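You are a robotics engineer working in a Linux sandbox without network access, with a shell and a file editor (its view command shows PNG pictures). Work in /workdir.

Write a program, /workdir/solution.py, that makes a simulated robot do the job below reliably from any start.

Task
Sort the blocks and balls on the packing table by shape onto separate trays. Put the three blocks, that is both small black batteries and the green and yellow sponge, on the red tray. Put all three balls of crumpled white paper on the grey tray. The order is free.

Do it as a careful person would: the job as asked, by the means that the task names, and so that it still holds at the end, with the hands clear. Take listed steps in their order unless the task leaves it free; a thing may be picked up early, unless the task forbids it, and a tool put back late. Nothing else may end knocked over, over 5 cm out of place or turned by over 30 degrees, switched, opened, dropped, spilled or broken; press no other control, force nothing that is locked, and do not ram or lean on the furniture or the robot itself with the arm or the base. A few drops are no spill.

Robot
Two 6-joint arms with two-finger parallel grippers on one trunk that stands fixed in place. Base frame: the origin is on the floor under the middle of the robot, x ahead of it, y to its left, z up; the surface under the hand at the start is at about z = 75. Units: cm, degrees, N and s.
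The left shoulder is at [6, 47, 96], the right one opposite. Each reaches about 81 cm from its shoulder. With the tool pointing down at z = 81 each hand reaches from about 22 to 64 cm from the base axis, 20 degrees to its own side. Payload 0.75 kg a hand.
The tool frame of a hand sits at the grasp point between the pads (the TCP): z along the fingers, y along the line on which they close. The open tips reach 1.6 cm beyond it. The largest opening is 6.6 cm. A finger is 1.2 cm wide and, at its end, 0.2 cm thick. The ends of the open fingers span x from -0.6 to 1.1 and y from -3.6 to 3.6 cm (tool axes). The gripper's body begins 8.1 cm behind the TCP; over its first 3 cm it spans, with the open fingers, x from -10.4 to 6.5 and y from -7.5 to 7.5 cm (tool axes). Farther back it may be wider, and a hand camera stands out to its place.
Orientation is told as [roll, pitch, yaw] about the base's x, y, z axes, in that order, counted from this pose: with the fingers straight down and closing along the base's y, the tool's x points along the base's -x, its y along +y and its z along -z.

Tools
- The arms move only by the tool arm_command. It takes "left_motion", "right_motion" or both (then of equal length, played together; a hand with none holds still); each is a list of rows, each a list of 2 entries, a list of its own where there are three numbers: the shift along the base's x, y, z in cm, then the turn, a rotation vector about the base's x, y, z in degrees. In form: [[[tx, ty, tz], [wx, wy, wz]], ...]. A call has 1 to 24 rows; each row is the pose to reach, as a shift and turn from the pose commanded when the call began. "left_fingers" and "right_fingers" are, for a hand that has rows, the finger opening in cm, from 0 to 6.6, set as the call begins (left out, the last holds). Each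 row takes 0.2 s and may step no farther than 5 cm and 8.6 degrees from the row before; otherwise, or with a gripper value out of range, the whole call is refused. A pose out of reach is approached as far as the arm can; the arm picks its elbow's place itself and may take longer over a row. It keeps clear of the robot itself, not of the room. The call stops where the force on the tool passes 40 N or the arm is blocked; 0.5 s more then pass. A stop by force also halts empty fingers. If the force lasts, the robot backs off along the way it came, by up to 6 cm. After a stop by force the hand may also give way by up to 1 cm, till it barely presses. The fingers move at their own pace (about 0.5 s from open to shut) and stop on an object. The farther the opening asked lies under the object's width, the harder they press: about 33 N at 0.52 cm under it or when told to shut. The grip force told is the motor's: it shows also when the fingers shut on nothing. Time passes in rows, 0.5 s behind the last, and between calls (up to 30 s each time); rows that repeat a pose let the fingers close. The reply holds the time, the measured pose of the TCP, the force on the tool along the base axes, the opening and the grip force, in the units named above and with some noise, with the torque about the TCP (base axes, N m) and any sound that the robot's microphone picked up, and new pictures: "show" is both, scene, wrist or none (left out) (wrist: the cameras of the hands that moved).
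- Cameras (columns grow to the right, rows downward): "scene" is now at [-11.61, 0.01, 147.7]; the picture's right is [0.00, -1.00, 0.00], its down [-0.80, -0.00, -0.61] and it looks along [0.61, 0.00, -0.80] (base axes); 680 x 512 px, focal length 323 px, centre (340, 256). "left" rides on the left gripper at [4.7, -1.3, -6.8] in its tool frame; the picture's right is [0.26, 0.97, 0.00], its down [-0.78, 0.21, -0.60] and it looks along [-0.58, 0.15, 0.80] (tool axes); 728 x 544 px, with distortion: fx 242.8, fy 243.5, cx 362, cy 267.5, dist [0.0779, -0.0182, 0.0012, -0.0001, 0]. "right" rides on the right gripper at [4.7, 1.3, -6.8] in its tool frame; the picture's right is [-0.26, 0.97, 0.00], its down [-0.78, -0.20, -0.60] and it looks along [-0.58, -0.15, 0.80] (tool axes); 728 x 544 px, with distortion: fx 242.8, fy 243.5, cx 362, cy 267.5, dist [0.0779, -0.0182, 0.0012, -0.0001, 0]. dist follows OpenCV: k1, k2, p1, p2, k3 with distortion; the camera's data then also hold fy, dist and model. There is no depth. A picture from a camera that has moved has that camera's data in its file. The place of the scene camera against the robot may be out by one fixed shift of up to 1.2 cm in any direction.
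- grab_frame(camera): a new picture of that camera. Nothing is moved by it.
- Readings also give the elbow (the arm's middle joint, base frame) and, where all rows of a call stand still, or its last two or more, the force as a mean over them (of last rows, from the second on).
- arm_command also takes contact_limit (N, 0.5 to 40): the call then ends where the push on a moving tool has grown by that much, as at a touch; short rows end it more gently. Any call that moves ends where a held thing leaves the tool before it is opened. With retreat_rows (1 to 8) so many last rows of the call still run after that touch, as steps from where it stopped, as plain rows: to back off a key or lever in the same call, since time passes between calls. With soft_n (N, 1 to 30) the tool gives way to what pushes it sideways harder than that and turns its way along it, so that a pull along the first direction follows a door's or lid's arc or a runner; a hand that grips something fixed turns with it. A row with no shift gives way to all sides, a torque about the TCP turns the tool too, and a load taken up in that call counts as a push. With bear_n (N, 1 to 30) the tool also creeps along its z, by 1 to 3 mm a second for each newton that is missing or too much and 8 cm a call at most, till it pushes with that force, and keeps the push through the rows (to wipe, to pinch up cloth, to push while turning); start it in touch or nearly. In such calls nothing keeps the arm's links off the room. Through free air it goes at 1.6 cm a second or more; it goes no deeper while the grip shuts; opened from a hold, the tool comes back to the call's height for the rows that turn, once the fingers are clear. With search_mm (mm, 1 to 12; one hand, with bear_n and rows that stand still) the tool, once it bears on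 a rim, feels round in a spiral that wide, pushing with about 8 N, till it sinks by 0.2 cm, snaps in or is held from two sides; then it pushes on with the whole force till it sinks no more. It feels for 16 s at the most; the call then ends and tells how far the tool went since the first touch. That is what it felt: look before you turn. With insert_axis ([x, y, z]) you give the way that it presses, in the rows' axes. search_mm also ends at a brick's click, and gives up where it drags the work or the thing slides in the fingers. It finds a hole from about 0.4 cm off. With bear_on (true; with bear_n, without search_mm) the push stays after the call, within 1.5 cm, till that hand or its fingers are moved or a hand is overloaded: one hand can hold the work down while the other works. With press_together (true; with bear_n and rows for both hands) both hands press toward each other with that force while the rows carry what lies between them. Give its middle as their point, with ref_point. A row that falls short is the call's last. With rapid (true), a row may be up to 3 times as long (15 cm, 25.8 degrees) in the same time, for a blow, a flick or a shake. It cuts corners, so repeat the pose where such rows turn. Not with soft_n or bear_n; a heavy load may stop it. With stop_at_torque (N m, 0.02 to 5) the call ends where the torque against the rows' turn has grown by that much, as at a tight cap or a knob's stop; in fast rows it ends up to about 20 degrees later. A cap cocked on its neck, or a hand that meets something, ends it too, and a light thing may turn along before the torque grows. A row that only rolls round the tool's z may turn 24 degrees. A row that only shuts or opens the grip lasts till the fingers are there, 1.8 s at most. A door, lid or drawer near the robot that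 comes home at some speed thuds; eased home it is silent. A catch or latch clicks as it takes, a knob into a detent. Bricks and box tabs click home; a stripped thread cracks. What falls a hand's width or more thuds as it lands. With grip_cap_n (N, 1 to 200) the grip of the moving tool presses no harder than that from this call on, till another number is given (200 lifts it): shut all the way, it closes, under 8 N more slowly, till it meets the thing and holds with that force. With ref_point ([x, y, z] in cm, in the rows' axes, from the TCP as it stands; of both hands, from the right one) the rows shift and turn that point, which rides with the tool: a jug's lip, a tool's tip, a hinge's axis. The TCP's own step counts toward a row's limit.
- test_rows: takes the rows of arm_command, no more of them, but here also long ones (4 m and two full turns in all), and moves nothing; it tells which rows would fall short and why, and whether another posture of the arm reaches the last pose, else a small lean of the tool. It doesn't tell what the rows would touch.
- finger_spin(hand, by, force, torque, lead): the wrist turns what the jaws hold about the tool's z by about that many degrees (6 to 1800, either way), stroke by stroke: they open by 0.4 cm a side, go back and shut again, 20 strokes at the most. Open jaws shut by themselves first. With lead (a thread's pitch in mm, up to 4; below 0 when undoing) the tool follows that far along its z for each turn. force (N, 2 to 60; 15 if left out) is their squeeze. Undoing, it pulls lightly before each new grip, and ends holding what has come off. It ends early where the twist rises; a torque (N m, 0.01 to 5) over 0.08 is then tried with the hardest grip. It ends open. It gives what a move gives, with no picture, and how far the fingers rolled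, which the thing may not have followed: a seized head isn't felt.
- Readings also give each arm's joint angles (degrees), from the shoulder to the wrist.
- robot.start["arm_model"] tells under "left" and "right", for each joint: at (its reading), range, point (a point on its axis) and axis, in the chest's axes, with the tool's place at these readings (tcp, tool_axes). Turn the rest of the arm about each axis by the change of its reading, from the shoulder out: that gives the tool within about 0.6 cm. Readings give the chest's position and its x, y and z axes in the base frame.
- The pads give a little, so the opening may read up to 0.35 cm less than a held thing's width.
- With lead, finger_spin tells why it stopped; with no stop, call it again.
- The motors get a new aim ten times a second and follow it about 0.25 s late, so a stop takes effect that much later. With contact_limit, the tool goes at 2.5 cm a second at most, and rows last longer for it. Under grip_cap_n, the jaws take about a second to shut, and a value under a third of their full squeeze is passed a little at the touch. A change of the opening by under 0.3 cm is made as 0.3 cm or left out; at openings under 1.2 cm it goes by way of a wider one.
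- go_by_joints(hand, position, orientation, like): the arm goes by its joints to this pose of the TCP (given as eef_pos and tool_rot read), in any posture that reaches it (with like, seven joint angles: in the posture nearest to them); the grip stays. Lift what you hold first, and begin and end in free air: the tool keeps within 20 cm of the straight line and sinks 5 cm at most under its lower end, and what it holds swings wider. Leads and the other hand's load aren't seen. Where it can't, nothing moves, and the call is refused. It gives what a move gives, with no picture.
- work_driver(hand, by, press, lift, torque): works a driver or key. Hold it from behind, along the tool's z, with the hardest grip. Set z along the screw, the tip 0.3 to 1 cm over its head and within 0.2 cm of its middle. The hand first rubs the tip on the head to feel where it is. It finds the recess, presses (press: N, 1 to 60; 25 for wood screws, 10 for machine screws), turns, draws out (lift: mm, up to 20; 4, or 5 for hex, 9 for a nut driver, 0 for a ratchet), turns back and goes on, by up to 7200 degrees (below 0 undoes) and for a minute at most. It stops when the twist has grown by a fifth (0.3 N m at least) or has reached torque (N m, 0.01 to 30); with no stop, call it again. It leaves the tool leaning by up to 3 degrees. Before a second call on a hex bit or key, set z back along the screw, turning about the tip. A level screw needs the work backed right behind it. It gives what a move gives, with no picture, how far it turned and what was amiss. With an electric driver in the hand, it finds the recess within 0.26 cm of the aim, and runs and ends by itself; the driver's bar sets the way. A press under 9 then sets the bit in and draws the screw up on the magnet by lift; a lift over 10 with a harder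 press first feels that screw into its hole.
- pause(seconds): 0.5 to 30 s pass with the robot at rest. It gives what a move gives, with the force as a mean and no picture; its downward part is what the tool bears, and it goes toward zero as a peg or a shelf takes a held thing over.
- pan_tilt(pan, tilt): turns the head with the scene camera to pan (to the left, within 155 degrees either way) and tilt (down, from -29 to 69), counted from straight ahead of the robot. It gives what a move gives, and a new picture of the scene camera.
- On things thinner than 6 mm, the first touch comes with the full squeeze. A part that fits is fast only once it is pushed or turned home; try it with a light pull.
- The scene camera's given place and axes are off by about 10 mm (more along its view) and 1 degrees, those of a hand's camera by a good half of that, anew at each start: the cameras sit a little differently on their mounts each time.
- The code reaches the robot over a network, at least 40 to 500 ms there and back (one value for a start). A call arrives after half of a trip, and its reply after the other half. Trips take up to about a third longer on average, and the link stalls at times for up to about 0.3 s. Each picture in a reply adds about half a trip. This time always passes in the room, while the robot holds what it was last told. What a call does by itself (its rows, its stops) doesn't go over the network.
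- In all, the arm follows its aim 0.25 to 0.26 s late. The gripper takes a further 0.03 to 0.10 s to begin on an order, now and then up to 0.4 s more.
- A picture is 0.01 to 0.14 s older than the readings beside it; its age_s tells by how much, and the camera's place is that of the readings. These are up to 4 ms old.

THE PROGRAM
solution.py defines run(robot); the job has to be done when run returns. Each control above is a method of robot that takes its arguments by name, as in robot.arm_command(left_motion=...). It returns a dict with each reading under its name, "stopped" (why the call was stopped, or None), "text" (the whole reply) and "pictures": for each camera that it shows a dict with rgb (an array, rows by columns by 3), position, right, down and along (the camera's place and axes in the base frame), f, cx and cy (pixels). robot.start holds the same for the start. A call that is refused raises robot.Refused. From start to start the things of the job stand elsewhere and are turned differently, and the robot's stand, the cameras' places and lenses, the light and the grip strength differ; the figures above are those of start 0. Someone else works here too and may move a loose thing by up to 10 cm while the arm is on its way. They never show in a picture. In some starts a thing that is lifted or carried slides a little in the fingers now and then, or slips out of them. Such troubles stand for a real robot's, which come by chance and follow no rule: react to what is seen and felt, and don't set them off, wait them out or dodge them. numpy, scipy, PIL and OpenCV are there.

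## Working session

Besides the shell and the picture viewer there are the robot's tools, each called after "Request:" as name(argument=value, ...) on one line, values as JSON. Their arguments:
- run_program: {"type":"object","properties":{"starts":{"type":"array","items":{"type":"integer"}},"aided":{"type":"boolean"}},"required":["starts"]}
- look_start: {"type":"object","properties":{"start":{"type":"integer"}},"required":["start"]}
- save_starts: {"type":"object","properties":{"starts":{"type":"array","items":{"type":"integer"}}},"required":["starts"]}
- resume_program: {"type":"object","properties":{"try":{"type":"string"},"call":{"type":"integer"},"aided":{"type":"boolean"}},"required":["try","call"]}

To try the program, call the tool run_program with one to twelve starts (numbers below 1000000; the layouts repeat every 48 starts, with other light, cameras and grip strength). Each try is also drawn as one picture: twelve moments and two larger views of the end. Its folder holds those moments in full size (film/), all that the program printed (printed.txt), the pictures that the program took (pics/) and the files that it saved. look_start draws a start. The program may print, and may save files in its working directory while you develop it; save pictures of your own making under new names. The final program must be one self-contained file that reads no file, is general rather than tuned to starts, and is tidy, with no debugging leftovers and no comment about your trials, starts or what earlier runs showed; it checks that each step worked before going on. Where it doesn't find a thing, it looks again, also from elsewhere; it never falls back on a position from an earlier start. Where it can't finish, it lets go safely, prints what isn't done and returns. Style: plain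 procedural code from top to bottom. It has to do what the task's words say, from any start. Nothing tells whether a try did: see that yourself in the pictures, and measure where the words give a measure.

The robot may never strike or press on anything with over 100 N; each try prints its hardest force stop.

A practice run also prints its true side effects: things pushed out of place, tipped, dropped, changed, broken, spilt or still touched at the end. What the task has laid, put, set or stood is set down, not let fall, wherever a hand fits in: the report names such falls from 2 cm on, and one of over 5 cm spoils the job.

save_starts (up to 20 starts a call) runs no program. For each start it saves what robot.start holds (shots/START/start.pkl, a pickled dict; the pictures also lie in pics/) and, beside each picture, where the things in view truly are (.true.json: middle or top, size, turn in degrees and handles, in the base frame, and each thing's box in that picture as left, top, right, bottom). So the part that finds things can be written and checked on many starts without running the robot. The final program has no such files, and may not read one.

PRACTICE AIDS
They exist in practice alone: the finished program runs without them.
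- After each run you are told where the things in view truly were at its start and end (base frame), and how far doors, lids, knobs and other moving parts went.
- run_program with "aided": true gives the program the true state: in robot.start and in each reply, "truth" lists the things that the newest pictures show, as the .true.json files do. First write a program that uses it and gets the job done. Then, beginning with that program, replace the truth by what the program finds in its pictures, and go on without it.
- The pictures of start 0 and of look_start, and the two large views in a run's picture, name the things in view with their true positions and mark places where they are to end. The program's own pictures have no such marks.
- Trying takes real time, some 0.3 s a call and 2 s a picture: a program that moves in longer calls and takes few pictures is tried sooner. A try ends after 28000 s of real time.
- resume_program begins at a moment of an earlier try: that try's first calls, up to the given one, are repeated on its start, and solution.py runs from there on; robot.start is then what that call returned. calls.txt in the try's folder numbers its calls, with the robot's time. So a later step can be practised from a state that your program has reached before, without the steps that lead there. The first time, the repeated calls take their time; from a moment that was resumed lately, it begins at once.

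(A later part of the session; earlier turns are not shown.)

View /tmp/a.png

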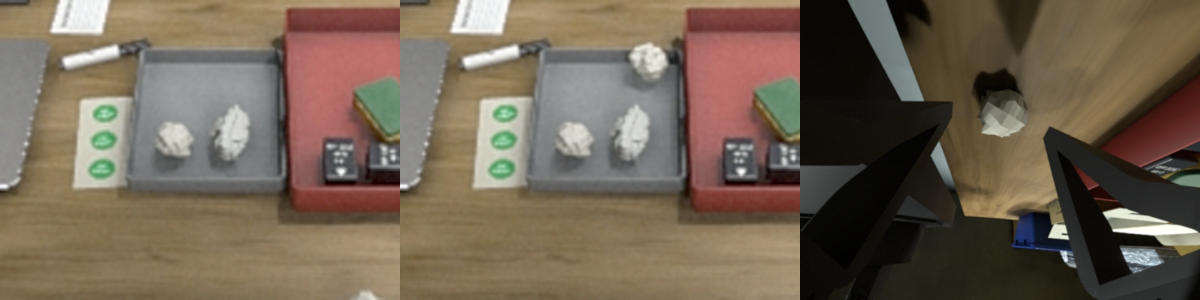

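```bash
cd /workdir && cmp solution.py old10/solution.py && wc -l solution.py && cat parts/0_head.py && cat parts/d_move.py
```

```text
1265 solution.py
"""Sort the blocks onto the red tray and the paper balls onto the grey tray.

Each round looks at the table with the scene camera, plans one transfer, homes in on
the thing with the hand's camera, and sets it down by feel. Units: cm, degrees, N.
"""
import contextlib
import itertools

import cv2
import numpy as np
from scipy import ndimage
from scipy.optimize import least_squares, minimize
from scipy.spatial.transform import Rotation

# The work. "round" is the radius of a thing's corners, "force" the grip to hold it with.
TABLE = 75.0
TRAYS = {"red": {"size": (34.0, 22.0), "top": 80.0, "round": 0.0},
         "grey": {"size": (24.0, 20.0), "top": 78.0, "round": 0.0}}
TRAY_FLOOR = 0.35
PER_TRAY = 3
KINDS = {"sponge": {"count": 1, "size": (9.0, 6.0), "top": 78.2, "round": 0.5, "tray": "red", "force": 8},
         "sponge on edge": {"count": 1, "size": (9.0, 3.2), "top": 81.3, "round": 0.5, "tray": "red", "force": 8},
         "battery": {"count": 2, "size": (7.0, 4.0), "top": 78.0, "round": 0.0, "tray": "red", "force": 20},
         "long ball": {"count": 1, "size": (9.0, 5.0), "top": 79.0, "round": 2.3, "tray": "grey", "force": 10},
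         "ball": {"count": 2, "size": (5.5, 5.2), "top": 79.5, "round": 2.5, "tray": "grey", "force": 10}}

# The robot. Points of the hand are in tool axes, those of a finger from its inner face.
HANDS = {"left": 1, "right": -1}
SHOULDER = np.array([6.0, 47.0, 96.0])
ARM_LENGTH, REACH, EASY_REACH, WRIST = 60.6, 59.0, 56.3, 20.0
DECK_EDGE, DECK_TOP = 18.0, 83.5
OPEN = 6.6
UP = np.array([0.0, 0.0, 1.0])
DOWN = np.diag([-1.0, 1.0, -1.0])
FINGER_EDGES = (((1.3, 1.29, -0.9), (0.8, 0.19, 1.6), 14),
                ((0.8, 0.0, 1.6), (-0.19, 0.0, 1.6), 5),
                ((-0.19, 0.0, 1.6), (-1.28, 0.3, -1.4), 14))
FINGER = np.vstack([np.linspace(*ends, 4) for ends in (
    ((-0.4, 0.2, 1.6), (-1.0, 1.0, -0.5)), ((-1.2, 1.2, -1.2), (-2.4, 2.0, -4.5)),
    ((0.9, 0.2, 1.6), (1.3, 1.1, -0.5)), ((1.6, 1.4, -1.3), (2.9, 2.1, -4.0)))])
BODY = np.array([(x, y, -6.8) for x in (-2.5, 2.5) for y in (-7.5, 7.5)]
                + [(x, y, z) for x, z in ((5.0, -6.7), (6.5, -7.7), (-10.4, -8.1), (-7.0, -8.1))
                   for y in (-2.0, 2.0)] + [(4.0, 0.0, -9.5)])

# The moves.
GRIP_HEIGHT = 77.5
CARRY_HEIGHT = 86.0
LOOK_BACK = 11.0
END_GRIP, SHALLOW_GRIP, RUN_UP, SKIM, SHOVE = 2.4, 3.3, 8.0, 1.4, 3.5
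LEANS = np.arange(-10.0, 40.1, 2.0)
RELAY_COST = 3.0
TOO_COSTLY = 60.0
TRIES = 8
ROUNDS = 30



# ---------------------------------------------------------------- moving
# "job" holds the robot, its last readings and what has been learnt about the cameras and things.

def pose_of(reply, hand):
    """A hand's place and its axes."""
    rotation = Rotation.from_euler("xyz", reply[hand + "_tool_rot"], degrees=True).as_matrix()
    return np.array(reply[hand + "_eef_pos"], float), rotation @ DOWN


def position(job, hand):
    return pose_of(job["reply"], hand)[0]


def turn_of(job, hand):
    _, across, fingers = pose_of(job["reply"], hand)[1].T
    yaw = np.degrees(np.arctan2(-across[0], across[1]))
    return make_turn(yaw, *np.degrees(np.arcsin([fingers[:2] @ heading(yaw)[0], across[2]])))


def holds(job, hand):
    return job["grips"][hand] and job["reply"][hand + "_width"] > 1.0


def command(job, hand, rows, fingers=None, **options):
    """Plays rows and returns why they were stopped, if they were."""
    if fingers is not None:
        options[hand + "_fingers"] = float(fingers)
        job["grips"][hand] = fingers == 0
    job["reply"] = job["robot"].arm_command(**{hand + "_motion": rows}, **options)
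    return job["reply"]["stopped"]


def move(job, hand, goal, turn, step=4.0, **options):
    """Goes straight to a pose, turning the way round that the wrist allows. The rows count from
    the commanded pose, so a move by the measured error also takes up the joints' lag."""
    start, ends = position(job, hand), np.array([turn_of(job, hand), turn])
    bearings = bearing(hand, [start, goal])
    ends[:, 0] = bearings + wrap(ends[:, 0] - bearings)
    distance, angle = np.linalg.norm(goal - start), np.linalg.norm(ends[1] - ends[0])
    count = int(np.ceil(max(distance / step, angle / min(7.0, 5 * step), 1)))
    places = np.linspace(start, goal, count + 1)
    turns = Rotation.from_matrix(tool_axes(np.linspace(*ends, count + 1)))
    for first in range(0, count, 24):
        rows = [[(places[i] - places[first]).tolist(), (turns[i] * turns[first].inv()).as_rotvec(degrees=True).tolist()]
                for i in range(first + 1, min(first + 24, count) + 1)]
        stopped = command(job, hand, rows, **options)
        if stopped:
            return stopped
    return None


def settle(job, hand, goal, turn, across, tries):
    """Nudges the hand until it reads close to the pose, above all across the fingers.
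    Friction swallows small nudges, so each aims a little beyond."""
    left = at_height(heading(turn[0])[1], 0.0)
    for _ in range(tries):
        error = goal - position(job, hand)
        if abs(error @ left) < across and np.linalg.norm(error) < 0.5:
            break
        stopped = move(job, hand, goal + 0.1 * np.sign(error @ left) * left, turn, 1.0)
        if stopped:
            return stopped
    return None


def sink(job, hand, goal, turn, way=UP):
    """Lowers the hand along a way to the goal, a centimetre at a time, unless something bears it.
    Friction hides a touch in the force alone, so a hand that stalls tells it. Returns the height left."""
    moving, stalls, held = False, 0, holds(job, hand)
    for _ in range(18):
        left = position(job, hand)[2] - goal[2]
        if left < 0.3 or holds(job, hand) != held:
            break
        asked = min(left, 1.0)
        stopped = move(job, hand, goal + (left - asked) * way / way[2], turn, 0.5)
        stalled = left - (position(job, hand)[2] - goal[2]) < 0.45 * asked
        stalls = stalls + 1 if stalled else 0
        borne = job["reply"][hand + "_wrist_force"][2] > (11 if stalled and moving else 20)
        if stopped or borne or stalls > (0 if moving and left < 1.0 else 3):
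            break
        moving = moving or not stalled
    return position(job, hand)[2] - goal[2]


def set_fingers(job, hand, opening, rows=3, **options):
    command(job, hand, [[[0, 0, 0], [0, 0, 0]]] * rows, opening, **options)


def open_wide(job, hand):
    """Fingers that open on the move or against a thing may stop short; a stroke at rest takes them all the way."""
    for opening in (OPEN - 0.8, OPEN):
        set_fingers(job, hand, opening)


def rise(job, hand, height, step=2.0):
    """Goes straight up to a height, if below it. The first centimetres of a command only undo the friction."""
    held = holds(job, hand)
    for _ in range(3):
        climb = height - position(job, hand)[2]
        count = int(np.ceil(climb / step))
        if climb < 1 or holds(job, hand) != held:
            break
        command(job, hand, [[[0, 0, climb * (i + 1) / count], [0, 0, 0]] for i in range(count)])


def park(job, hand):
    """Takes an empty hand up and aside, out of the scene camera's view of the work. A wrist that has
    flipped over on the way is turned back."""
    goal = np.array([33.0, 52.0 * HANDS[hand], 103.0])
    for _ in range(3):
        if np.linalg.norm(goal - position(job, hand)) < 5:
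            break
        rise(job, hand, CARRY_HEIGHT + 2)
        here = position(job, hand)
        if here[0] > 42:
            move(job, hand, np.array([38.0, here[1] + 8 * HANDS[hand], 95.0]), make_turn(bearing(hand, here), 5.0))
        move(job, hand, goal, make_turn(0.0, 0.0), fingers=OPEN)
    if abs(job["reply"][hand + "_joint angles"][4]) > 90:
        with contextlib.suppress(job["robot"].Refused):
            job["reply"] = job["robot"].go_by_joints(hand=hand, position=goal.tolist(), orientation=[0, 0, 0],
                                                     like=job["robot"].start[hand + "_joint angles"])


# ---------------------------------------------------------------- looking

def scene_shift(job):
    """From what the scene camera shows to where the hands find it, by all measurements so far."""
    return np.median(job["shifts"], 0) if job["shifts"] else np.zeros(2)


def scene_view(job):
    cam = camera_of(job["robot"].grab_frame(camera="scene")["pictures"]["scene"])
    cam["at"][:2] += scene_shift(job)
    return add_colours(cam, 0.7)


def hand_view(job, hand):
    """A picture by the camera of an empty hand, with the fingers masked. The first few tell how
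    the camera sits. The hand creeps after a move, so its place is read anew from the camera's."""
    frames, opening = job["frames"][hand], job["reply"][hand + "_width"]
    tcp, axes = pose_of(job["robot"].start, hand)
    picture = job["robot"].grab_frame(camera=hand)["pictures"][hand]
    if len(frames) < 5 and opening > OPEN - 0.03:
        frames.append(picture)
        job["mount"][hand] = fit_mount(frames, tcp, axes)
    then, now = (camera_of(shot, job["mount"][hand]) for shot in (frames[0], picture))
    job["reply"] = {**job["reply"], hand + "_eef_pos": now["at"] + then["axes"] @ (tcp - then["at"]) @ now["axes"]}
    return add_colours(now, 1.5, ~finger_mask(then, tcp, axes, opening))


def look_at(job, hand, xy, height):
    """Brings a hand as near over a place as it reaches with ease, and takes a picture."""
    yaw = bearing(hand, xy)
    poses = [(at_height(xy - short * heading(yaw)[0], height), make_turn(yaw, lean))
             for short in range(0, 50, 2) for lean in (0.0, 5.0, 10.0)]
    move(job, hand, *min(poses, key=lambda pose: max(strain(hand, *pose), 0.5)))
    return hand_view(job, hand)


def near_corner(tray, side):
    return tray["at"] + np.multiply(tray["size"], [-0.5, side / 2]) @ np.array(heading(tray["yaw"]))


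def align_scene(job, tray):
    """The scene camera is centimetres off. Each hand looks at its near corner of the red tray from
    close by, which tells the shift between what that camera shows and where the hands go."""
    shifts = []
    for hand, side in HANDS.items():
        look_at(job, hand, near_corner(tray, side), 99.0)
        cam, seen = look_at(job, hand, near_corner(tray, side), 91.0), tray
        for _ in range(2):
            seen = fit_tray(cam, seen, near_corner(seen, side), 10.0)
        shift = near_corner(seen, side) - near_corner(tray, side)
        if seen["covered"] > max(40, 4 * seen["clash"]) and np.linalg.norm(shift) < 7:
            shifts.append(shift)
        park(job, hand)
    if not shifts or np.linalg.norm(shifts[0] - shifts[-1]) > 3:
        return False
    job["shifts"].append(np.mean(shifts, 0))
    job["known"] = [{**thing, "at": thing["at"] + scene_shift(job)} for thing in job["known"]]
    return True


def realign_scene(job, way, found):
    """Where a hand finds a thing tells the scene camera's shift anew, unless the thing has been moved.
    The place to put it follows."""
    error, before = found["at"] - way["thing"]["at"], scene_shift(job)
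    if np.linalg.norm(error) < 3.5:
        job["shifts"].append(before + error)
        way["put"] = way["put"][0] + scene_shift(job) - before, way["put"][1]


def sort_out(job, trays, fixed, things):
    """Tells the things that are still to do from those that are done, and passes on what is known
    of them. A thing that was set down in its tray counts even while it can't be made out there."""
    for thing in things:
        old = same_place(thing, job["known"]) or {**thing, "tried": [], "relayed": 0, "placed": False}
        thing.update({key: old[key] for key in ("tried", "relayed", "placed")}, edge=job["edge"],
                     sure=max(thing["sure"], old["sure"] * (old["kind"] == thing["kind"])))
    for name in trays:
        unseen = [old for old in job["known"] if old["placed"] and old["tray"] == name and not same_place(old, things)]
        things = things + unseen[:max(PER_TRAY - sum(thing["tray"] == name for thing in things), 0)]
    job["known"] = things
    view = {"trays": trays, "fixed": list(fixed), "todo": [], "done": []}
    for thing in things:
        done = tray_under(thing["at"], trays) == thing["tray"]
        view["done" if done else "todo" if len(thing["tried"]) < TRIES else "fixed"].append(thing)
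    return view


def survey(job):
    """What the scene camera shows of the trays and things, or None if it finds no trays however it is turned."""
    for pan, tilt in ((None, None), (0, 46), (18, 50), (-18, 50), (0, 60)):
        if pan is not None:
            job["reply"] = job["robot"].pan_tilt(pan=pan, tilt=tilt)
        cam = scene_view(job)
        trays = find_trays(cam)
        if trays:
            job["edge"] = table_front(cam)
            fixed = fixed_boxes(trays) + find_overhangs(cam, trays["red"]) + job["blocked"]
            return sort_out(job, trays, fixed, find_things(cam, grid(12, 90, -66, 66, 0.25), trays, job["known"]))
    return None


def search(job, view):
    """Looks over the table and the trays with the hands' cameras for things that the survey missed."""
    things = list(job["known"])
    for hand, side in HANDS.items():
        places = [np.array([x, side * y]) for x, y in ((42, 42), (27, 36), (26, 18), (26, 0), (38, 0), (40, 20))]
        for xy in places + [tray["at"] - [6, 0] for tray in view["trays"].values()]:
            cam = look_at(job, hand, xy, 97.0)
            x, y, _ = position(job, hand)
            for thing in find_things(cam, grid(x - 20, x + 25, y - 24, y + 24, 0.15), view["trays"], things):
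                count = sum(other["tray"] == thing["tray"] and len(other.get("tried", [])) < TRIES for other in things)
                if count < PER_TRAY and thing["shown"] > 0.8 and not same_place(thing, things, 5.5):
                    things.append(thing)
        park(job, hand)
    return sort_out(job, view["trays"], view["fixed"], things)


def sight(job, hand, thing, trays, within):
    """The thing as the hand's camera shows it now, or None if there is none at its place."""
    cam, (x, y) = hand_view(job, hand), thing["at"]
    if 0 < box_distance(thing["at"], trays["grey"]) < 10:
        trays = {**trays, "grey": fit_tray(cam, trays["grey"], thing["at"], 20.0, spare=6.5)}
    known = [thing] + [old for old in job["known"] if not same_place(old, [thing])]
    seen = find_things(cam, grid(x - 18, x + 18, y - 18, y + 18, 0.1), trays, known)
    seen = same_place(thing, [other for other in seen if other["shown"] > 0.5], within)
    if thing["kind"] == "sponge":
        guesses = [thing] + ([{**thing, **seen}] if seen and seen["kind"] == "sponge" else [])
        fits = [fit_sponge(cam, guess, guess["at"]) for guess in guesses]
        sponge = min(fits, key=lambda fit: fit["clash"] - fit["covered"])
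        if sponge["covered"] > max(20, 4 * sponge["clash"]):
            return sponge
    return seen and {**thing, **seen}


# ---------------------------------------------------------------- handling

def home_in(job, view, way):
    """Brings the open fingers right over the thing by the hand's camera, first from afar, then from close by.
    Returns the thing as seen and the turn to grip it with, or None if it is not as planned."""
    hand, offset, thing, turn = way["hand"], way["offset"], way["thing"], way["grip"]
    kind, seen, afar, opening = thing["kind"], thing, None, OPEN
    move(job, hand, backed_off(grip_point(thing["at"], turn, offset), turn, LOOK_BACK) + 3 * UP, turn, fingers=OPEN)
    for _ in range(6):
        tcp = grip_point(seen["at"], turn, offset)
        lowest = placed(finger_points(opening), tcp, turn)[:, 2].min()
        back = LOOK_BACK if afar is None else (thing["top"] + 1.3 - lowest) / -tool_axes(turn)[2, 2]
        goal = backed_off(tcp, turn, back)
        if move(job, hand, goal, turn, 1.5, fingers=opening) or settle(job, hand, goal, turn, 0.4, 2):
            return None
        before, seen = seen, sight(job, hand, seen, view["trays"], 5.0 + len(thing["tried"]))
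        if seen is None or seen["kind"] != kind:
            thing.update(seen or {})
            return None
        twist = 0.0 if kind == "ball" else wrap(seen["yaw"] - turn[0], 180)
        jump = np.linalg.norm(seen["at"] - before["at"])
        if afar is not None and jump < 1.8 and abs(twist) < 12:
            # The hand's true tilt differs from its reading, so the place drifts as the hand comes nearer.
            across = heading(turn[0])[1]
            drift = np.clip((seen["at"] - afar) @ across, -0.6, 0.6) * 2.5 / (LOOK_BACK - back)
            return {**seen, "at": seen["at"] + drift * across}, turn + [twist, 0, 0]
        shift = seen["at"] - thing["at"]
        boxes = obstacles(view, thing, shift if np.linalg.norm(shift) < 2 else 0.0)
        costs, turns = grip_options(hand, offset, {**seen, "tried": thing["tried"] + [(hand, turn, -1.0)]}, boxes)
        (cost,), (best,) = match_leans(kind, costs, way["put"][1][1:2])
        if cost > TOO_COSTLY:
            return None
        if np.abs(wrap(turns[best] - turn)).max() > 20 or (afar is not None and jump > 3):
            afar = None
            rise(job, hand, CARRY_HEIGHT)
        elif afar is None:
            afar = seen["at"]
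        turn = turns[best]
        room = clearance(placed(finger_points(OPEN), grip_point(seen["at"], turn, offset), turn), boxes)
        opening = OPEN if room > 1.3 else narrow_opening(kind)
    return None


def come_down(job, hand, thing, turn):
    """Lowers the open fingers round a thing. Returns the thing if they got down."""
    tcp, slant = grip_point(thing["at"], turn, 0), -tool_axes(turn)[:, 2]
    settle(job, hand, tcp + slant * (position(job, hand)[2] - 0.3 - tcp[2]) / slant[2], turn, 0.25, 4)
    return thing if sink(job, hand, tcp, turn, slant) < 0.9 else None


def slide_in(job, hand, sponge, turn, offset):
    """The sponge barely fits between the fingers and flips if one comes down on its edge, so their tips go down at
    its end and slide along its upper edges, a step for each picture. If they push it along, they back off and aim
    farther to the side that caught. Once astride, they sink. Returns the sponge as last seen if they got round it."""
    def grip_place(offset, lift=SKIM):
        misfit = np.clip(sponge["top"] - KINDS["sponge"]["top"], -1.2, 1.2)
        return grip_point(sponge["at"], turn, offset) + (lift + misfit) * UP

    way = np.sign(offset)
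    entry = at_height(grip_place(way * RUN_UP)[:2], position(job, hand)[2] + 2.5)
    open_wide(job, hand)
    if move(job, hand, entry, turn, 1.5) or sink(job, hand, grip_place(way * RUN_UP), turn) > 0.9:
        return None
    first, pushes, caught, astride, sides = sponge, 0, False, False, []
    aim = HANDS[hand] * (0.1 if way > 0 else -0.15)  # The camera looks from one side.
    for _ in range(50):
        before, sponge = sponge, fit_sponge(hand_view(job, hand), sponge, position(job, hand)[:2])
        turned = wrap(sponge["yaw"] - before["yaw"], 180)
        turn = turn + [wrap(sponge["yaw"] - turn[0], 180), 0, 0]
        inward, left = (way * at_height(axis, 0.0) for axis in heading(turn[0]))
        ahead, aside, below = np.array([inward, left, -UP]) @ (grip_place(0, 0.3) + aim * left - position(job, hand))
        pushed = not caught and ahead < 5.8 and (sponge["at"] - before["at"]) @ inward[:2] > 0.32
        pushes = pushes + 1 if pushed else 0
        if sponge["clash"] > 0.3 * sponge["covered"] or abs(turned) > 20:
            break
        if astride and ahead < SHALLOW_GRIP and below < 0.35:
            return sponge
        if np.linalg.norm(sponge["at"] - first["at"]) > SHOVE:
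            break
        caught = pushes > (2 if ahead < SHALLOW_GRIP + 0.6 else 0)
        astride = not caught and ahead < SHALLOW_GRIP + (0.3 if pushed or astride else -0.2)
        if pushed:
            sides.append(np.sign(4 * aside - turned))
            stride = 0.14 if caught and -sides[-1] not in sides else 0.07
            aim = np.clip(aim + sides[-1] * stride, -0.35, 0.35)
        next_ahead = RUN_UP - 0.8 if caught else max(ahead - 0.65, min(ahead, abs(offset)))
        goal = grip_place(way * next_ahead, 0.3 if astride else SKIM) + aim * left
        if move(job, hand, goal, turn, 0.6) or settle(job, hand, goal, turn, 0.4 if caught else 0.1, 8):
            break
    move(job, hand, position(job, hand) - 3 * inward, turn_of(job, hand), 0.6)
    return None


def take(job, view, way):
    """Gets the fingers round the thing, grips and lifts it. Returns the pose it was gripped in, or None."""
    hand, found = way["hand"], home_in(job, view, way)
    if not found:
        return None
    way["grip"] = found[1]
    realign_scene(job, way, found[0])
    seen = slide_in(job, hand, *found, way["offset"]) if way["offset"] else come_down(job, hand, *found)
    if not seen:
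        return None
    set_fingers(job, hand, 0.0, 6, grip_cap_n=seen["force"])
    gripped = position(job, hand), turn_of(job, hand)
    if way["offset"]:
        way["offset"] = (seen["at"] - gripped[0][:2]) @ heading(gripped[1][0])[0]
    if holds(job, hand):
        rise(job, hand, CARRY_HEIGHT, 1.5)
    return gripped if holds(job, hand) else None


def carry(job, hand, xy, turn, via_x):
    """Carries the held thing over a place, by way of the free table. Returns whether it got there."""
    stage = np.array([min(via_x, xy[0]), xy[1], CARRY_HEIGHT])
    for goal, step in ((stage, 3.0), (at_height(xy, CARRY_HEIGHT - 0.7), 2.0)):
        if holds(job, hand):
            move(job, hand, goal, turn, step)
    for _ in range(3):
        if not holds(job, hand) or np.linalg.norm(position(job, hand)[:2] - xy) < 1.0:
            break
        move(job, hand, goal, turn, 1.0)
    return holds(job, hand) and np.linalg.norm(position(job, hand)[:2] - xy) < 1.5


def let_go(job, hand, opening=OPEN):
    set_fingers(job, hand, min(OPEN, max(opening, job["reply"][hand + "_width"] + 1.2)))
    rise(job, hand, CARRY_HEIGHT, 1.0)


def leave_sponge(job, hand):
    """The open fingers are hardly wider than the sponge, so it would jam between them as they rise. They open
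    a centimetre up, which lets it slide down to their tips, and once more a little higher in case it clings."""
    def creep_up(height):
        for _ in range(10):
            climb = height - position(job, hand)[2]
            if climb < 0.35:
                break
            command(job, hand, [[[0, 0, min(climb, 0.8)], [0, 0, 0]]])

    rest = position(job, hand)[2]
    creep_up(rest + 1.15)
    set_fingers(job, hand, OPEN)
    creep_up(rest + 2.6)
    open_wide(job, hand)


def set_down(job, view, way, gripped):
    """Sets the held thing down at its place. If something is in the way there, the thing goes back
    to where it was taken. Returns whether it got to its place."""
    hand, thing, (xy, turn) = way["hand"], way["thing"], way["put"]
    xy, (was_at, was_turn) = short_of(xy, turn[0], way["offset"]), gripped
    rest = max(was_at[2] - TRAY_FLOOR * bool(tray_under(was_at[:2], view["trays"])), GRIP_HEIGHT) + way["floor"] + 0.1
    front = min(tray["at"][0] - tray["size"][0] / 2 for tray in view["trays"].values()) - 4
    there = (carry(job, hand, xy, turn, front if way["floor"] else np.inf)
             and sink(job, hand, at_height(xy, rest), turn) < 1.8 and holds(job, hand))
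    if holds(job, hand) and not there:
        job["blocked"].append(make_box(xy, 0.0, (0.5, 0.5), TABLE + 1))
        rise(job, hand, CARRY_HEIGHT, 1.5)
        carry(job, hand, was_at[:2], was_turn, np.inf)
        if holds(job, hand):
            sink(job, hand, was_at, was_turn)
    if thing["kind"] == "sponge" and holds(job, hand):
        leave_sponge(job, hand)
    let_go(job, hand, narrow_opening(thing["kind"]))
    return there


def transfer(job, view, way):
    """Takes one thing to its place, and notes how that went."""
    hand, thing = way["hand"], way["thing"]
    gripped = take(job, view, way)
    if gripped and set_down(job, view, way, gripped):
        thing.update(at=way["put"][0], yaw=way["put"][1][0], tried=[], sure=4.0,
                     placed=not way["via"] and thing["kind"] != "sponge", relayed=thing["relayed"] + bool(way["via"]))
    else:
        thing["tried"] = thing["tried"] + [(hand, way["grip"], 3.0)]
        if job["grips"][hand]:
            let_go(job, hand, narrow_opening(thing["kind"]))
    park(job, hand)


def lacking(view):
    """Words for what each tray still lacks."""
    counts = {name: PER_TRAY - sum(thing["tray"] == name for thing in view["done"]) for name in TRAYS}
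    return [f"the {name} tray lacks {count} of its {PER_TRAY} things" for name, count in counts.items() if count > 0]


def sort_things(job):
    """Does the job. Returns words for what is left undone."""
    for hand in HANDS:
        park(job, hand)
    job["reply"] = job["robot"].pan_tilt(pan=0, tilt=54)
    for _ in range(3):
        view = survey(job)
        if view is None or align_scene(job, view["trays"]["red"]):
            break
    for rounds_left in range(ROUNDS, -1, -1):
        view = survey(job)
        if view is None:
            return ["the trays were not found"]
        if lacking(view) and not view["todo"]:
            view = search(job, view)
        way = rounds_left and view["todo"] and plan(view)
        if not way:
            return lacking(view)
        transfer(job, view, way)


def run(robot):
    job = {"robot": robot, "reply": robot.start, "grips": dict.fromkeys(HANDS, False),
           "shifts": [], "mount": dict.fromkeys(HANDS, np.zeros(6)), "known": [], "blocked": [],
           "edge": DECK_EDGE, "frames": {hand: [robot.start["pictures"][hand]] for hand in HANDS}}
    try:
        undone = sort_things(job)
    except robot.Refused as refusal:
        undone = [f"the robot refused a move ({refusal})"]
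        for hand in HANDS:
            if holds(job, hand):
                sink(job, hand, at_height(position(job, hand)[:2], GRIP_HEIGHT), turn_of(job, hand))
                let_go(job, hand)
            park(job, hand)
    if undone:
        print("Not done: " + "; ".join(undone))
    else:
        print("Done: the blocks are on the red tray, the balls on the grey tray.")
```

```bash
cd /workdir && cat dev/x12.py; ls; ls -d */*1049* 2>/dev/null; cat dev/build.sh; cat dev/ed.py
```

```text
def run(robot):
    hand = "left"
    job = {"robot": robot, "reply": robot.start}
    print(robot.start["text"][:900])
    print([(x["name"], x.get("centre")) for x in robot.grab_frame(camera="scene").get("truth", []) + robot.grab_frame(camera=hand).get("truth", []) if x["name"] == "paper ball"])
__pycache__
dev
old1
old10
old2
old3
old4
old5
old6
old7
old8
old9
parts
pics
runs
shots
solution.py
start0
runs/055_start1049
cd /workdir; cat parts/0_head.py parts/a_camera.py parts/b_see.py parts/c_plan.py parts/d_move.py > dev/sol.py
if [ "$1" = final ]; then cp dev/sol.py solution.py; else sed '/ahead, aside, below = np.array/r dev/slide_line.txt' dev/sol.py > solution.py; cat dev/wrap.py >> solution.py; fi; python3 -m py_compile solution.py
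H,A,B,C,D=('/workdir/parts/'+x+'.py' for x in('0_head','a_camera','b_see','c_plan','d_move'))
def sub(f,a,b,n=1):
    s=open(f).read(); assert s.count(a)>=1,(f,a); open(f,'w').write(s.replace(a,b) if n==0 else s.replace(a,b,n))
def redef(f,name,text):
    import re
    s=open(f).read(); m=re.search(r'^def '+name+r'\(.*?(?=\n\n\n|\Z)',s,re.S|re.M); open(f,'w').write(s[:m.start()]+text.strip('\n')+s[m.end():])
```

```bash
cd /workdir && ls runs/055_start1049 runs/055_start1049/pics | head -80; sed -n 205,240p runs/055_start1049/calls.txt | cut -c1-260; cat parts/b_see.py
```

```text
runs/055_start1049:
calls.txt
film
film.png
pics
printed.txt
solution.py

runs/055_start1049/pics:
000_left.json
000_left.png
000_right.json
000_right.png
000_scene.json
000_scene.png
004_scene.json
004_scene.png
005_scene.json
005_scene.png
007_left.json
007_left.png
010_left.json
010_left.png
014_right.json
014_right.png
017_right.json
017_right.png
020_scene.json
020_scene.png
025_left.json
025_left.png
029_left.json
029_left.png
060_scene.json
060_scene.png
064_right.json
064_right.png
066_right.json
066_right.png
097_scene.json
097_scene.png
101_right.json
101_right.png
103_right.json
103_right.png
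133_scene.json
133_scene.png
136_right.json
136_right.png
139_right.json
139_right.png
149_right.json
149_right.png
152_right.json
152_right.png
154_right.json
154_right.png
157_right.json
157_right.png
162_right.json
162_right.png
164_right.json
164_right.png
166_right.json
166_right.png
175_right.json
175_right.png
180_right.json
180_right.png
185_right.json
185_right.png
215_scene.json
215_scene.png
219_left.json
219_left.png
221_left.json
221_left.png
251_scene.json
251_scene.png
254_left.json
205 353.8 s arm_command
206 355.2 s arm_command
207 356.7 s arm_command
208 358.1 s arm_command
209 359.6 s arm_command
210 361.2 s arm_command
211 363.7 s arm_command
212 365.1 s arm_command
213 366.4 s arm_command
214 368.2 s arm_command
215 370.9 s arm_command
216 371.2 s grab_frame
217 378.2 s arm_command
218 379.6 s arm_command
219 380.0 s grab_frame
220 382.6 s arm_command
221 383.0 s grab_frame
222 384.4 s arm_command
223 385.9 s arm_command
224 387.3 s arm_command
225 388.8 s arm_command
226 390.3 s arm_command
227 391.6 s arm_command
228 394.9 s arm_command
229 396.9 s arm_command
230 398.3 s arm_command
231 401.2 s arm_command
232 405.4 s arm_command
233 406.9 s arm_command
234 409.0 s arm_command
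235 410.2 s arm_command
236 411.3 s arm_command
237 413.6 s arm_command
238 416.3 s arm_command
239 416.6 s grab_frame

# ---------------------------------------------------------------- seeing

def heading(yaw):
    """Unit vectors along and across a yaw (or an array of them)."""
    cos, sin = np.cos(np.radians(yaw)), np.sin(np.radians(yaw))
    return np.stack([cos, sin], -1), np.stack([-sin, cos], -1)


def make_box(at, yaw, size, top):
    """Trays, things and obstacles are all boxes that stand on the table."""
    return {"at": np.array(at, float), "yaw": yaw, "size": size, "top": top, "round": 0.0}


def box_distance(points, box):
    """Signed distance of points (..., 2) from a box's outline."""
    offset = points - box["at"]
    along, across = (np.abs(offset[..., 0] * axis[..., 0] + offset[..., 1] * axis[..., 1]) - size / 2 + box["round"]
                     for axis, size in zip(heading(box["yaw"]), box["size"]))
    outside = np.hypot(np.maximum(along, 0), np.maximum(across, 0))
    return outside + np.minimum(np.maximum(along, across), 0) - box["round"]


def box_corners(middle, yaw, size, heights):
    along, across = heading(yaw)
    return np.array([[*(middle + i * size[0] / 2 * along + j * size[1] / 2 * across), z]
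                     for i in (-1, 1) for j in (-1, 1) for z in heights])


def grid(x0, x1, y0, y1, cell):
    return np.stack(np.meshgrid(np.arange(x0, x1, cell), np.arange(y0, y1, cell), indexing="ij"), -1)


def at_height(xy, z):
    return np.concatenate([xy, np.full(np.shape(xy)[:-1] + (1,), z)], -1)


def disc(radius):
    return cv2.getStructuringElement(cv2.MORPH_ELLIPSE, (2 * int(round(radius)) + 1,) * 2)


def morph(mask, operation, kernel):
    return cv2.morphologyEx(mask.astype(np.uint8), operation, kernel) > 0


def top_view(cam, image, cells, z):
    """The image as it falls on the cells at height z; zero where they are out of view."""
    pixels = project(cam, at_height(cells, z)).astype(np.float32)
    return cv2.remap(image.astype(np.float32), pixels, None, cv2.INTER_LINEAR)


def add_colours(cam, blur, clear=None):
    """Adds to a camera its clear pixels and three log-colour planes, counted from the wood of
    the table so that light and colour cast drop out: warm (red against blue), green and light."""
    rgb = cv2.GaussianBlur(cam["rgb"].astype(np.float32), (0, 0), blur) + 0.7
    red, green, blue = np.log(rgb).transpose(2, 0, 1)
    colours = np.dstack([red - blue, green - (red + blue) / 2, np.log(rgb.mean(2))])
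    cam["clear"] = np.ones(red.shape, bool) if clear is None else clear
    table = grid(22, 62, -55, 45, 0.5)
    seen = top_view(cam, colours, table, TABLE)[top_view(cam, cam["clear"], table, TABLE) > 0.99]
    wood = seen[(seen[:, 0] > 0.25) & (np.abs(seen[:, 1] - 0.1) < 0.14)]
    cam["colours"] = colours - (np.median(wood, 0) if len(wood) > 30 else [0.56, 0.11, 4.4])
    return cam


def cell_size(cells):
    return cells[1, 0, 0] - cells[0, 0, 0]


def on_level(cam, points, level):
    """Where the camera's rays through the points meet a level."""
    return cam["at"][:2] + (points[:, :2] - cam["at"][:2]) * (cam["at"][2] - level) / (cam["at"][2] - points[:, 2:])


def cover(cam, cells, level, points):
    """How far each cell of a top view lies within the outline of a convex body, from 0 to 1."""
    corners = (on_level(cam, points, level) - cells[0, 0])[:, ::-1] / cell_size(cells)
    hull = cv2.convexHull(np.clip(corners * 16, -1e6, 1e6).astype(np.int32))
    return cv2.fillConvexPoly(np.zeros(cells.shape[:2], np.uint8), hull, 255, cv2.LINE_AA, 4) / np.float32(255)


def body_of(thing):
    """Points of a tray's or thing's body, or of its upper layer if it has one, and of its upper face."""
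    at, yaw, top = thing["at"], thing["yaw"], thing["top"]
    if thing["round"] < 2:
        return [box_corners(at, yaw, thing["size"], z) for z in ([top - thing.get("layer", top - TABLE), top], [top])]
    turn, rise = np.meshgrid(np.radians(np.arange(0, 360, 20)), np.radians([-25, 0, 25, 50, 75]))
    ring = np.c_[(np.cos(turn) * np.cos(rise)).ravel(), (np.sin(turn) * np.cos(rise)).ravel()]
    points = np.c_[at + (ring * thing["size"] / 2) @ np.array(heading(yaw)),
                   TABLE + (top - TABLE) * (1 + np.sin(rise).ravel()) / 2]
    return points, points


def fit_body(cam, cells, level, thing, own, ground, stiffness, walls, afloat=False):
    """Shifts and turns a tray or thing, and if afloat also lifts it, until it covers the cells of its own colour and
    none of the ground. Cells that are neither may hide it. walls tells how much these two count on its walls,
    which may mirror the ground. Returns it with the areas that speak for and against it."""
    cell, lever = cell_size(cells), np.radians(thing["size"][0] / 2)
    masks = [cv2.GaussianBlur(mask.astype(np.float32), (0, 0), 0.3 / cell) * cell ** 2 for mask in (own, ground)]

    def changed(change):
        return {**thing, "at": thing["at"] + change[:2], "yaw": thing["yaw"] + change[2] / lever,
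                "top": thing["top"] + change[3:].sum()}

    def areas(change):
        body, face = (cover(cam, cells, level, points) for points in body_of(changed(change)))
        return [share * np.vdot(mask, body) + (1 - share) * np.vdot(mask, face) for mask, share in zip(masks, walls)]

    def misfit(change):
        covered, clash = areas(change)
        return clash - covered + stiffness * np.linalg.norm(change)

    change = np.zeros(3 + afloat)
    for reach in (2.0, -0.6):
        simplex = change + reach * np.eye(len(change) + 1, len(change), -1)
        change = minimize(misfit, change, method="Nelder-Mead",
                          options={"initial_simplex": simplex, "xatol": 0.02, "fatol": 0.02}).x
    covered, clash = areas(change)
    return {**changed(change), "covered": covered, "clash": clash + masks[0].sum() - covered}


def tray_colour(colours, name):
    warm, green, light = np.moveaxis(colours, -1, 0)
    if name == "red":
        return (green < -0.23) & (warm > -0.1) & (light > -2.5)
    return (warm < -0.42) & (warm > -0.8) & (np.abs(green + 0.08) < 0.08) & (light > -0.9)


def wood_colour(colours):
    warm, green, light = np.moveaxis(colours, -1, 0)
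    return (warm > -0.22) & (np.abs(green) < 0.12) & (light > -1.2)


def paleness(colours):
    """How much cooler than the wood a colour is. The table's own light warms whatever lies in shadow."""
    return -colours[..., 0] - 0.17 * np.clip(colours[..., 2], -1.2, 0.4)


def scourer_colour(colours):
    """Green against red tells the sponge's top from the wood, in gloss and shadow too. The darker
    a pixel, the greener it has to be, as grain tints black things."""
    warm, green, light = np.moveaxis(colours, -1, 0)
    return (green - warm / 2 > 0.26) & (green > -0.025 + 0.15 * np.maximum(-1 - light, 0))


def fit_sponge(cam, sponge, near):
    """Follows the sponge from where it was last seen, mainly by its part near a place. Its apparent size tells
    its height against the hand."""
    (x, y), level = sponge["at"], sponge["top"]
    cells = grid(x - 9, x + 9, y - 9, y + 9, 0.06)
    colours = top_view(cam, cam["colours"], cells, level)
    weight = (top_view(cam, cam["clear"], cells, level) > 0.99) * np.where(colours[..., 2] > -2.8, 1, 0.4)
    weight /= 1 + (np.linalg.norm(cells - near, axis=-1) / 6) ** 4
    own = scourer_colour(colours)
    return fit_body(cam, cells, level, {**sponge, "layer": 0.8}, own * weight, ~own * weight, 0.02, (1, 1), afloat=True)


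def fit_tray(cam, tray, near, radius, spare=0.0):
    """Fits a tray to what a camera shows of it, mainly within a radius of a place. Where
    a thing lies at that place, its colour is not taken for the tray's within the distance to spare."""
    (x, y), level = tray["at"], tray["top"]
    cells = grid(x - 28, x + 26, y - 22, y + 22, 0.2)
    colours = top_view(cam, cam["colours"], cells, level)
    clear = top_view(cam, cam["clear"], cells, level) > 0.99
    distance = np.linalg.norm(cells - near, axis=-1)
    weight = clear / (1 + (distance / radius) ** 4)
    own, ground = tray_colour(colours, tray["name"]) & clear & (distance >= spare), wood_colour(colours)
    depth = -box_distance(cells, tray)
    if tray["name"] == "red":
        ground |= tray_colour(colours, "grey") & (depth < 3) & (colours[..., 2] < 0.4)
    else:
        if (own & (depth > 3)).any():
            own &= colours[..., 2] < np.median(colours[own & (depth > 3), 2]) + 0.25
        own = morph(own, cv2.MORPH_OPEN, disc(2))
        ground |= (np.abs(colours[..., 1] + 0.03) > 0.2) & (colours[..., 2] > -1.2) & (depth < 3)
    return fit_body(cam, cells, level, tray, own * weight, ground * weight, 0.3, (0.7, 0.7))


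def find_trays(cam):
    """Both trays, or None. Each is the patch of its colour and size that stands out best from what
    lies around it; the grey one is sought just left of the red one, as the scale and the mailer are grey too."""
    cell, trays = 0.5, {}
    cells = grid(15, 105, -65, 65, cell)
    for name, tray in TRAYS.items():
        mask = tray_colour(top_view(cam, cam["colours"], cells, tray["top"]), name).astype(float)
        size = np.array(tray["size"]) / cell
        inside, around = (ndimage.uniform_filter(mask, window.astype(int)) for window in (size, size + 8))
        score = inside * size.prod() * 2.5 - around * (size + 8).prod() * 1.5
        if trays:
            offset = cells - trays["red"]["at"]
            score[(np.linalg.norm(offset, axis=-1) > 40) | (offset[..., 1] < 0)] = -np.inf
        best = np.unravel_index(score.argmax(), score.shape)
        if inside[best] < 0.5:
            return None
        trays[name] = fit_tray(cam, {"name": name, "at": cells[best], "yaw": 0.0, **tray},
                               cells[best] - [tray["size"][0] / 2, 0], 18.0)
    return trays


def separate(mask, cell):
    """The blobs of a mask, with those that touch at a waist taken apart."""
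    labels, count = ndimage.label(mask)
    for label in range(1, count + 1):
        blob = labels == label
        if blob.sum() * cell ** 2 < 6:
            continue
        depth = ndimage.distance_transform_edt(blob) * cell
        for waist in (0.8, 1.1, 1.4, 1.7, 2.0, 2.3):
            cores, number = ndimage.label(depth > waist)
            deep = [i for i in range(1, number + 1) if depth[cores == i].max() > max(waist + 0.3, 1.5)]
            if len(deep) > 1:
                nearest = np.argmin([ndimage.distance_transform_edt(cores != i) for i in deep], 0)
                yield from (blob & (nearest == i) for i in range(len(deep)))
                break
        else:
            yield blob


def measure(points):
    """Middle, yaw, length and width of a set of points, taken across its narrowest way."""
    hull = cv2.convexHull(points.astype(np.float32))[:, 0].astype(float)
    yaws = np.arange(-90, 90, 0.5)
    yaw = yaws[np.ptp(hull @ heading(yaws)[1].T, axis=0).argmin()]
    axes = np.array(heading(yaw))
    local = hull @ axes.T
    return (local.max(0) + local.min(0)) / 2 @ axes, yaw, *np.ptp(local, axis=0)


def identify(cam, cells, level, blob, colours, ground, kinds, known):
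    """Which of the kinds a blob of the top view shows, and where it lies; None if it has no thing's size.
    Shape and colour decide, and so does what is known to lie there or elsewhere, as far as that was sure."""
    cell = cell_size(cells)
    middle, yaw, length, width = measure(cells[blob])
    area = blob.sum() * cell ** 2
    least, longest = (20, 20) if "sponge" in kinds else (10, 14)
    if not (least < area < 100 and length < longest and 2 < width < 11):
        return None
    crop = tuple(slice(max(int(i.min() - 4 / cell), 0), int(i.max() + 4 / cell)) for i in np.nonzero(blob))
    cells, blob, colours, ground = cells[crop], blob[crop], colours[crop], ground[crop]
    core = morph(blob, cv2.MORPH_ERODE, disc(0.4 / cell))
    around = morph(blob, cv2.MORPH_DILATE, disc(3 / cell)) & ~morph(blob, cv2.MORPH_DILATE, disc(1 / cell)) & ground
    _, green, light = np.median(colours[core], 0)
    hints = {"battery": -200 * (green + 0.085) - 6 * (light - (np.median(colours[around, 2]) if around.any() else 0)),
             "sponge": 20 * max(scourer_colour(colours[blob]).mean() - 0.35, 0)}
    # Gloss on the wood beside a plain thing is pale too, but less so.
    own = blob if "sponge" in kinds else blob * np.clip(5 * paleness(colours) - 1.1, 0, 1)
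    fits, scores = [], np.zeros(len(kinds))
    for i, kind in enumerate(kinds):
        olds = [old for old in known if old["kind"] == kind]
        here = same_place({"at": middle}, olds, 3.5) or {"yaw": yaw, "sure": 0.0}
        rivals = sorted((old["sure"] for old in olds if old is not here), reverse=True)[KINDS[kind]["count"] - 1:]
        guesses = [{"kind": kind, "at": middle, "yaw": guess, **KINDS[kind]} for guess in {yaw, here["yaw"]}]
        fits.append(min((fit_body(cam, cells, level, guess, own, ground, 0.1, (1, 0)) for guess in guesses),
                        key=lambda fit: fit["clash"]))
        scores[i] = hints.get(kind, 0) - 16.5 * fits[i]["clash"] / area + here["sure"] - max(rivals, default=0)
    ranked = np.sort(np.r_[scores, scores.max() - 4])
    best = fits[scores.argmax()]
    body = cover(cam, cells, level, body_of(best)[0])
    return {**best, "sure": ranked[-1] - ranked[-2], "shown": (body * (blob | ground)).sum() / max(body.sum(), 1)}


def off_table(cells, wood):
    """The cells before the table's front edge, where the floor shows. A hidden edge is taken to run on sideways."""
    labels, _ = ndimage.label(morph(wood, cv2.MORPH_OPEN, disc(0.5 / cell_size(cells))))
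    wood = (np.bincount(labels.ravel())[labels] * cell_size(cells) ** 2 > 15) & (labels > 0)
    if not wood.any():
        return wood
    points = np.argwhere(wood)
    points = np.vstack([points, points[0] + [(100, -1000), (100, 1000)]])
    table = cv2.fillConvexPoly(np.zeros(wood.shape, np.uint8), cv2.convexHull(points[:, ::-1].astype(np.int32)), 1)
    return ~np.maximum.accumulate(table > 0) & (cells[..., 0] < DECK_EDGE + 10)


def table_front(cam):
    """The x from which on the scene camera sees the table."""
    cells = grid(DECK_EDGE, DECK_EDGE + 15, -40, 40, 0.25)
    wood = wood_colour(top_view(cam, cam["colours"], cells, TABLE))
    return cells[np.argmax(wood.mean(1) > 0.4), 0, 0]


def same_place(thing, others, within=4.0):
    """The nearest of the others, if it lies at the thing's place."""
    near = [(np.linalg.norm(other["at"] - thing["at"]), i) for i, other in enumerate(others)]
    return others[min(near)[1]] if near and min(near)[0] < within else None


def find_things(cam, cells, trays, known=()):
    """The things that a camera shows within the cells."""
    cell, level = cell_size(cells), 78.0
    colours = top_view(cam, cam["colours"], cells, level)
    warm, green, light = np.moveaxis(colours, -1, 0)
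    clear = top_view(cam, cam["clear"], cells, level) > 0.99
    for box in robot_boxes():
        if box["top"] < cam["at"][2] - 2:
            clear &= cover(cam, cells, level, body_of(box)[0]) == 0
    spongy = clear & (green > 0.13) & (light > -1.6)
    clear &= spongy | ~off_table(cells, clear & wood_colour(colours))
    pale = paleness(colours) > 0.26
    plain = clear & pale & ~spongy
    # The grey tray, and whatever else is plain and wider than any thing, is furniture.
    # Things on it or beside it stand out by their brightness.
    grey = trays["grey"]
    furniture = ndimage.distance_transform_edt(ndimage.binary_fill_holes(plain)) * cell > 4.3
    furniture = (ndimage.distance_transform_edt(~furniture) * cell < 5.3) & furniture.any()
    furniture |= cover(cam, cells, level, body_of({**grey, "size": np.add(grey["size"], 2)})[0]) > 0
    shade = np.clip(128 + 40 * np.where(clear, light, 0), 0, 255).astype(np.uint8)
    base = np.maximum(cv2.medianBlur(shade, 2 * int(8 / cell) + 1), ndimage.grey_opening(shade, int(7 / cell)))
    contrast = (shade - base.astype(float)) / 40
    plain &= ~furniture | (contrast > 0.18) | (contrast < -1.2)
    things = []
    for mask, kinds, prior in ((spongy, ["sponge", "sponge on edge"], ()),
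                               (plain, ["battery", "long ball", "ball"], known)):
        solid = ndimage.binary_fill_holes(morph(mask, cv2.MORPH_CLOSE, disc(0.25 / cell)))
        for blob in separate(morph(solid, cv2.MORPH_OPEN, disc(0.7 / cell)), cell):
            place = cells[blob].mean(0)
            distinct = tray_under(place, trays) and (mask is spongy or np.percentile(np.abs(contrast[blob]), 80) > 0.38)
            shadow = np.median(warm[blob]) > 0.35
            if in_work_area(place, trays) and not shadow and (furniture[blob].mean() < 0.6 or distinct):
                ground = clear & ~solid & (bool(distinct) | ~(furniture & pale))
                things.append(identify(cam, cells, level, blob, colours, ground, kinds, prior))
    things = sorted(filter(None, things), key=lambda thing: -thing["sure"])
    return [thing for i, thing in enumerate(things) if not same_place(thing, things[:i], 2.5)]


def tray_under(xy, trays):
    """The name of the tray that a place lies in, or None."""
    return next((name for name, tray in trays.items() if box_distance(xy, tray) < -1.5), None)


def stock_front(trays):
    """Where the stock begins that stands to the right of the trays."""
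    return trays["grey"]["at"][0] - 7.5


def in_work_area(xy, trays):
    """Whether a place is in a tray or on the free table before the trays and what stands beside them."""
    grey = trays["grey"]
    front = grey["at"][0] - grey["size"][0] / 2 + 0.5 if xy[1] > grey["at"][1] - 12 else stock_front(trays)
    return (DECK_EDGE < xy[0] < front and abs(xy[1]) < 58) or tray_under(xy, trays) is not None


def find_overhangs(cam, tray):
    """Boxes round whatever reaches over the tray's rim from outside."""
    cell, z = 0.4, tray["top"] + 0.8
    x, y = tray["at"]
    cells = grid(x - 24, x + 24, y - 22, y + 22, cell)
    warm, _, light = np.moveaxis(top_view(cam, cam["colours"], cells, z), -1, 0)
    depth = -box_distance(cells, tray)
    labels, count = ndimage.label(morph((warm < -0.2) & (light > 0.55) & (depth > -4), cv2.MORPH_OPEN, disc(1)))
    boxes = []
    for blob in (labels == i for i in range(1, count + 1)):
        if depth[blob].max() > 0.8 and depth[blob].min() < -3 and blob.sum() * cell ** 2 > 40:
            middle, yaw, length, width = measure(cells[blob])
            boxes.append(make_box(middle, yaw, (length, width), z + 0.2))
    return boxes
```

```bash
cd /workdir && cat old10/solution.py dev/x12.py > solution.py
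```

```text
(no output)
```

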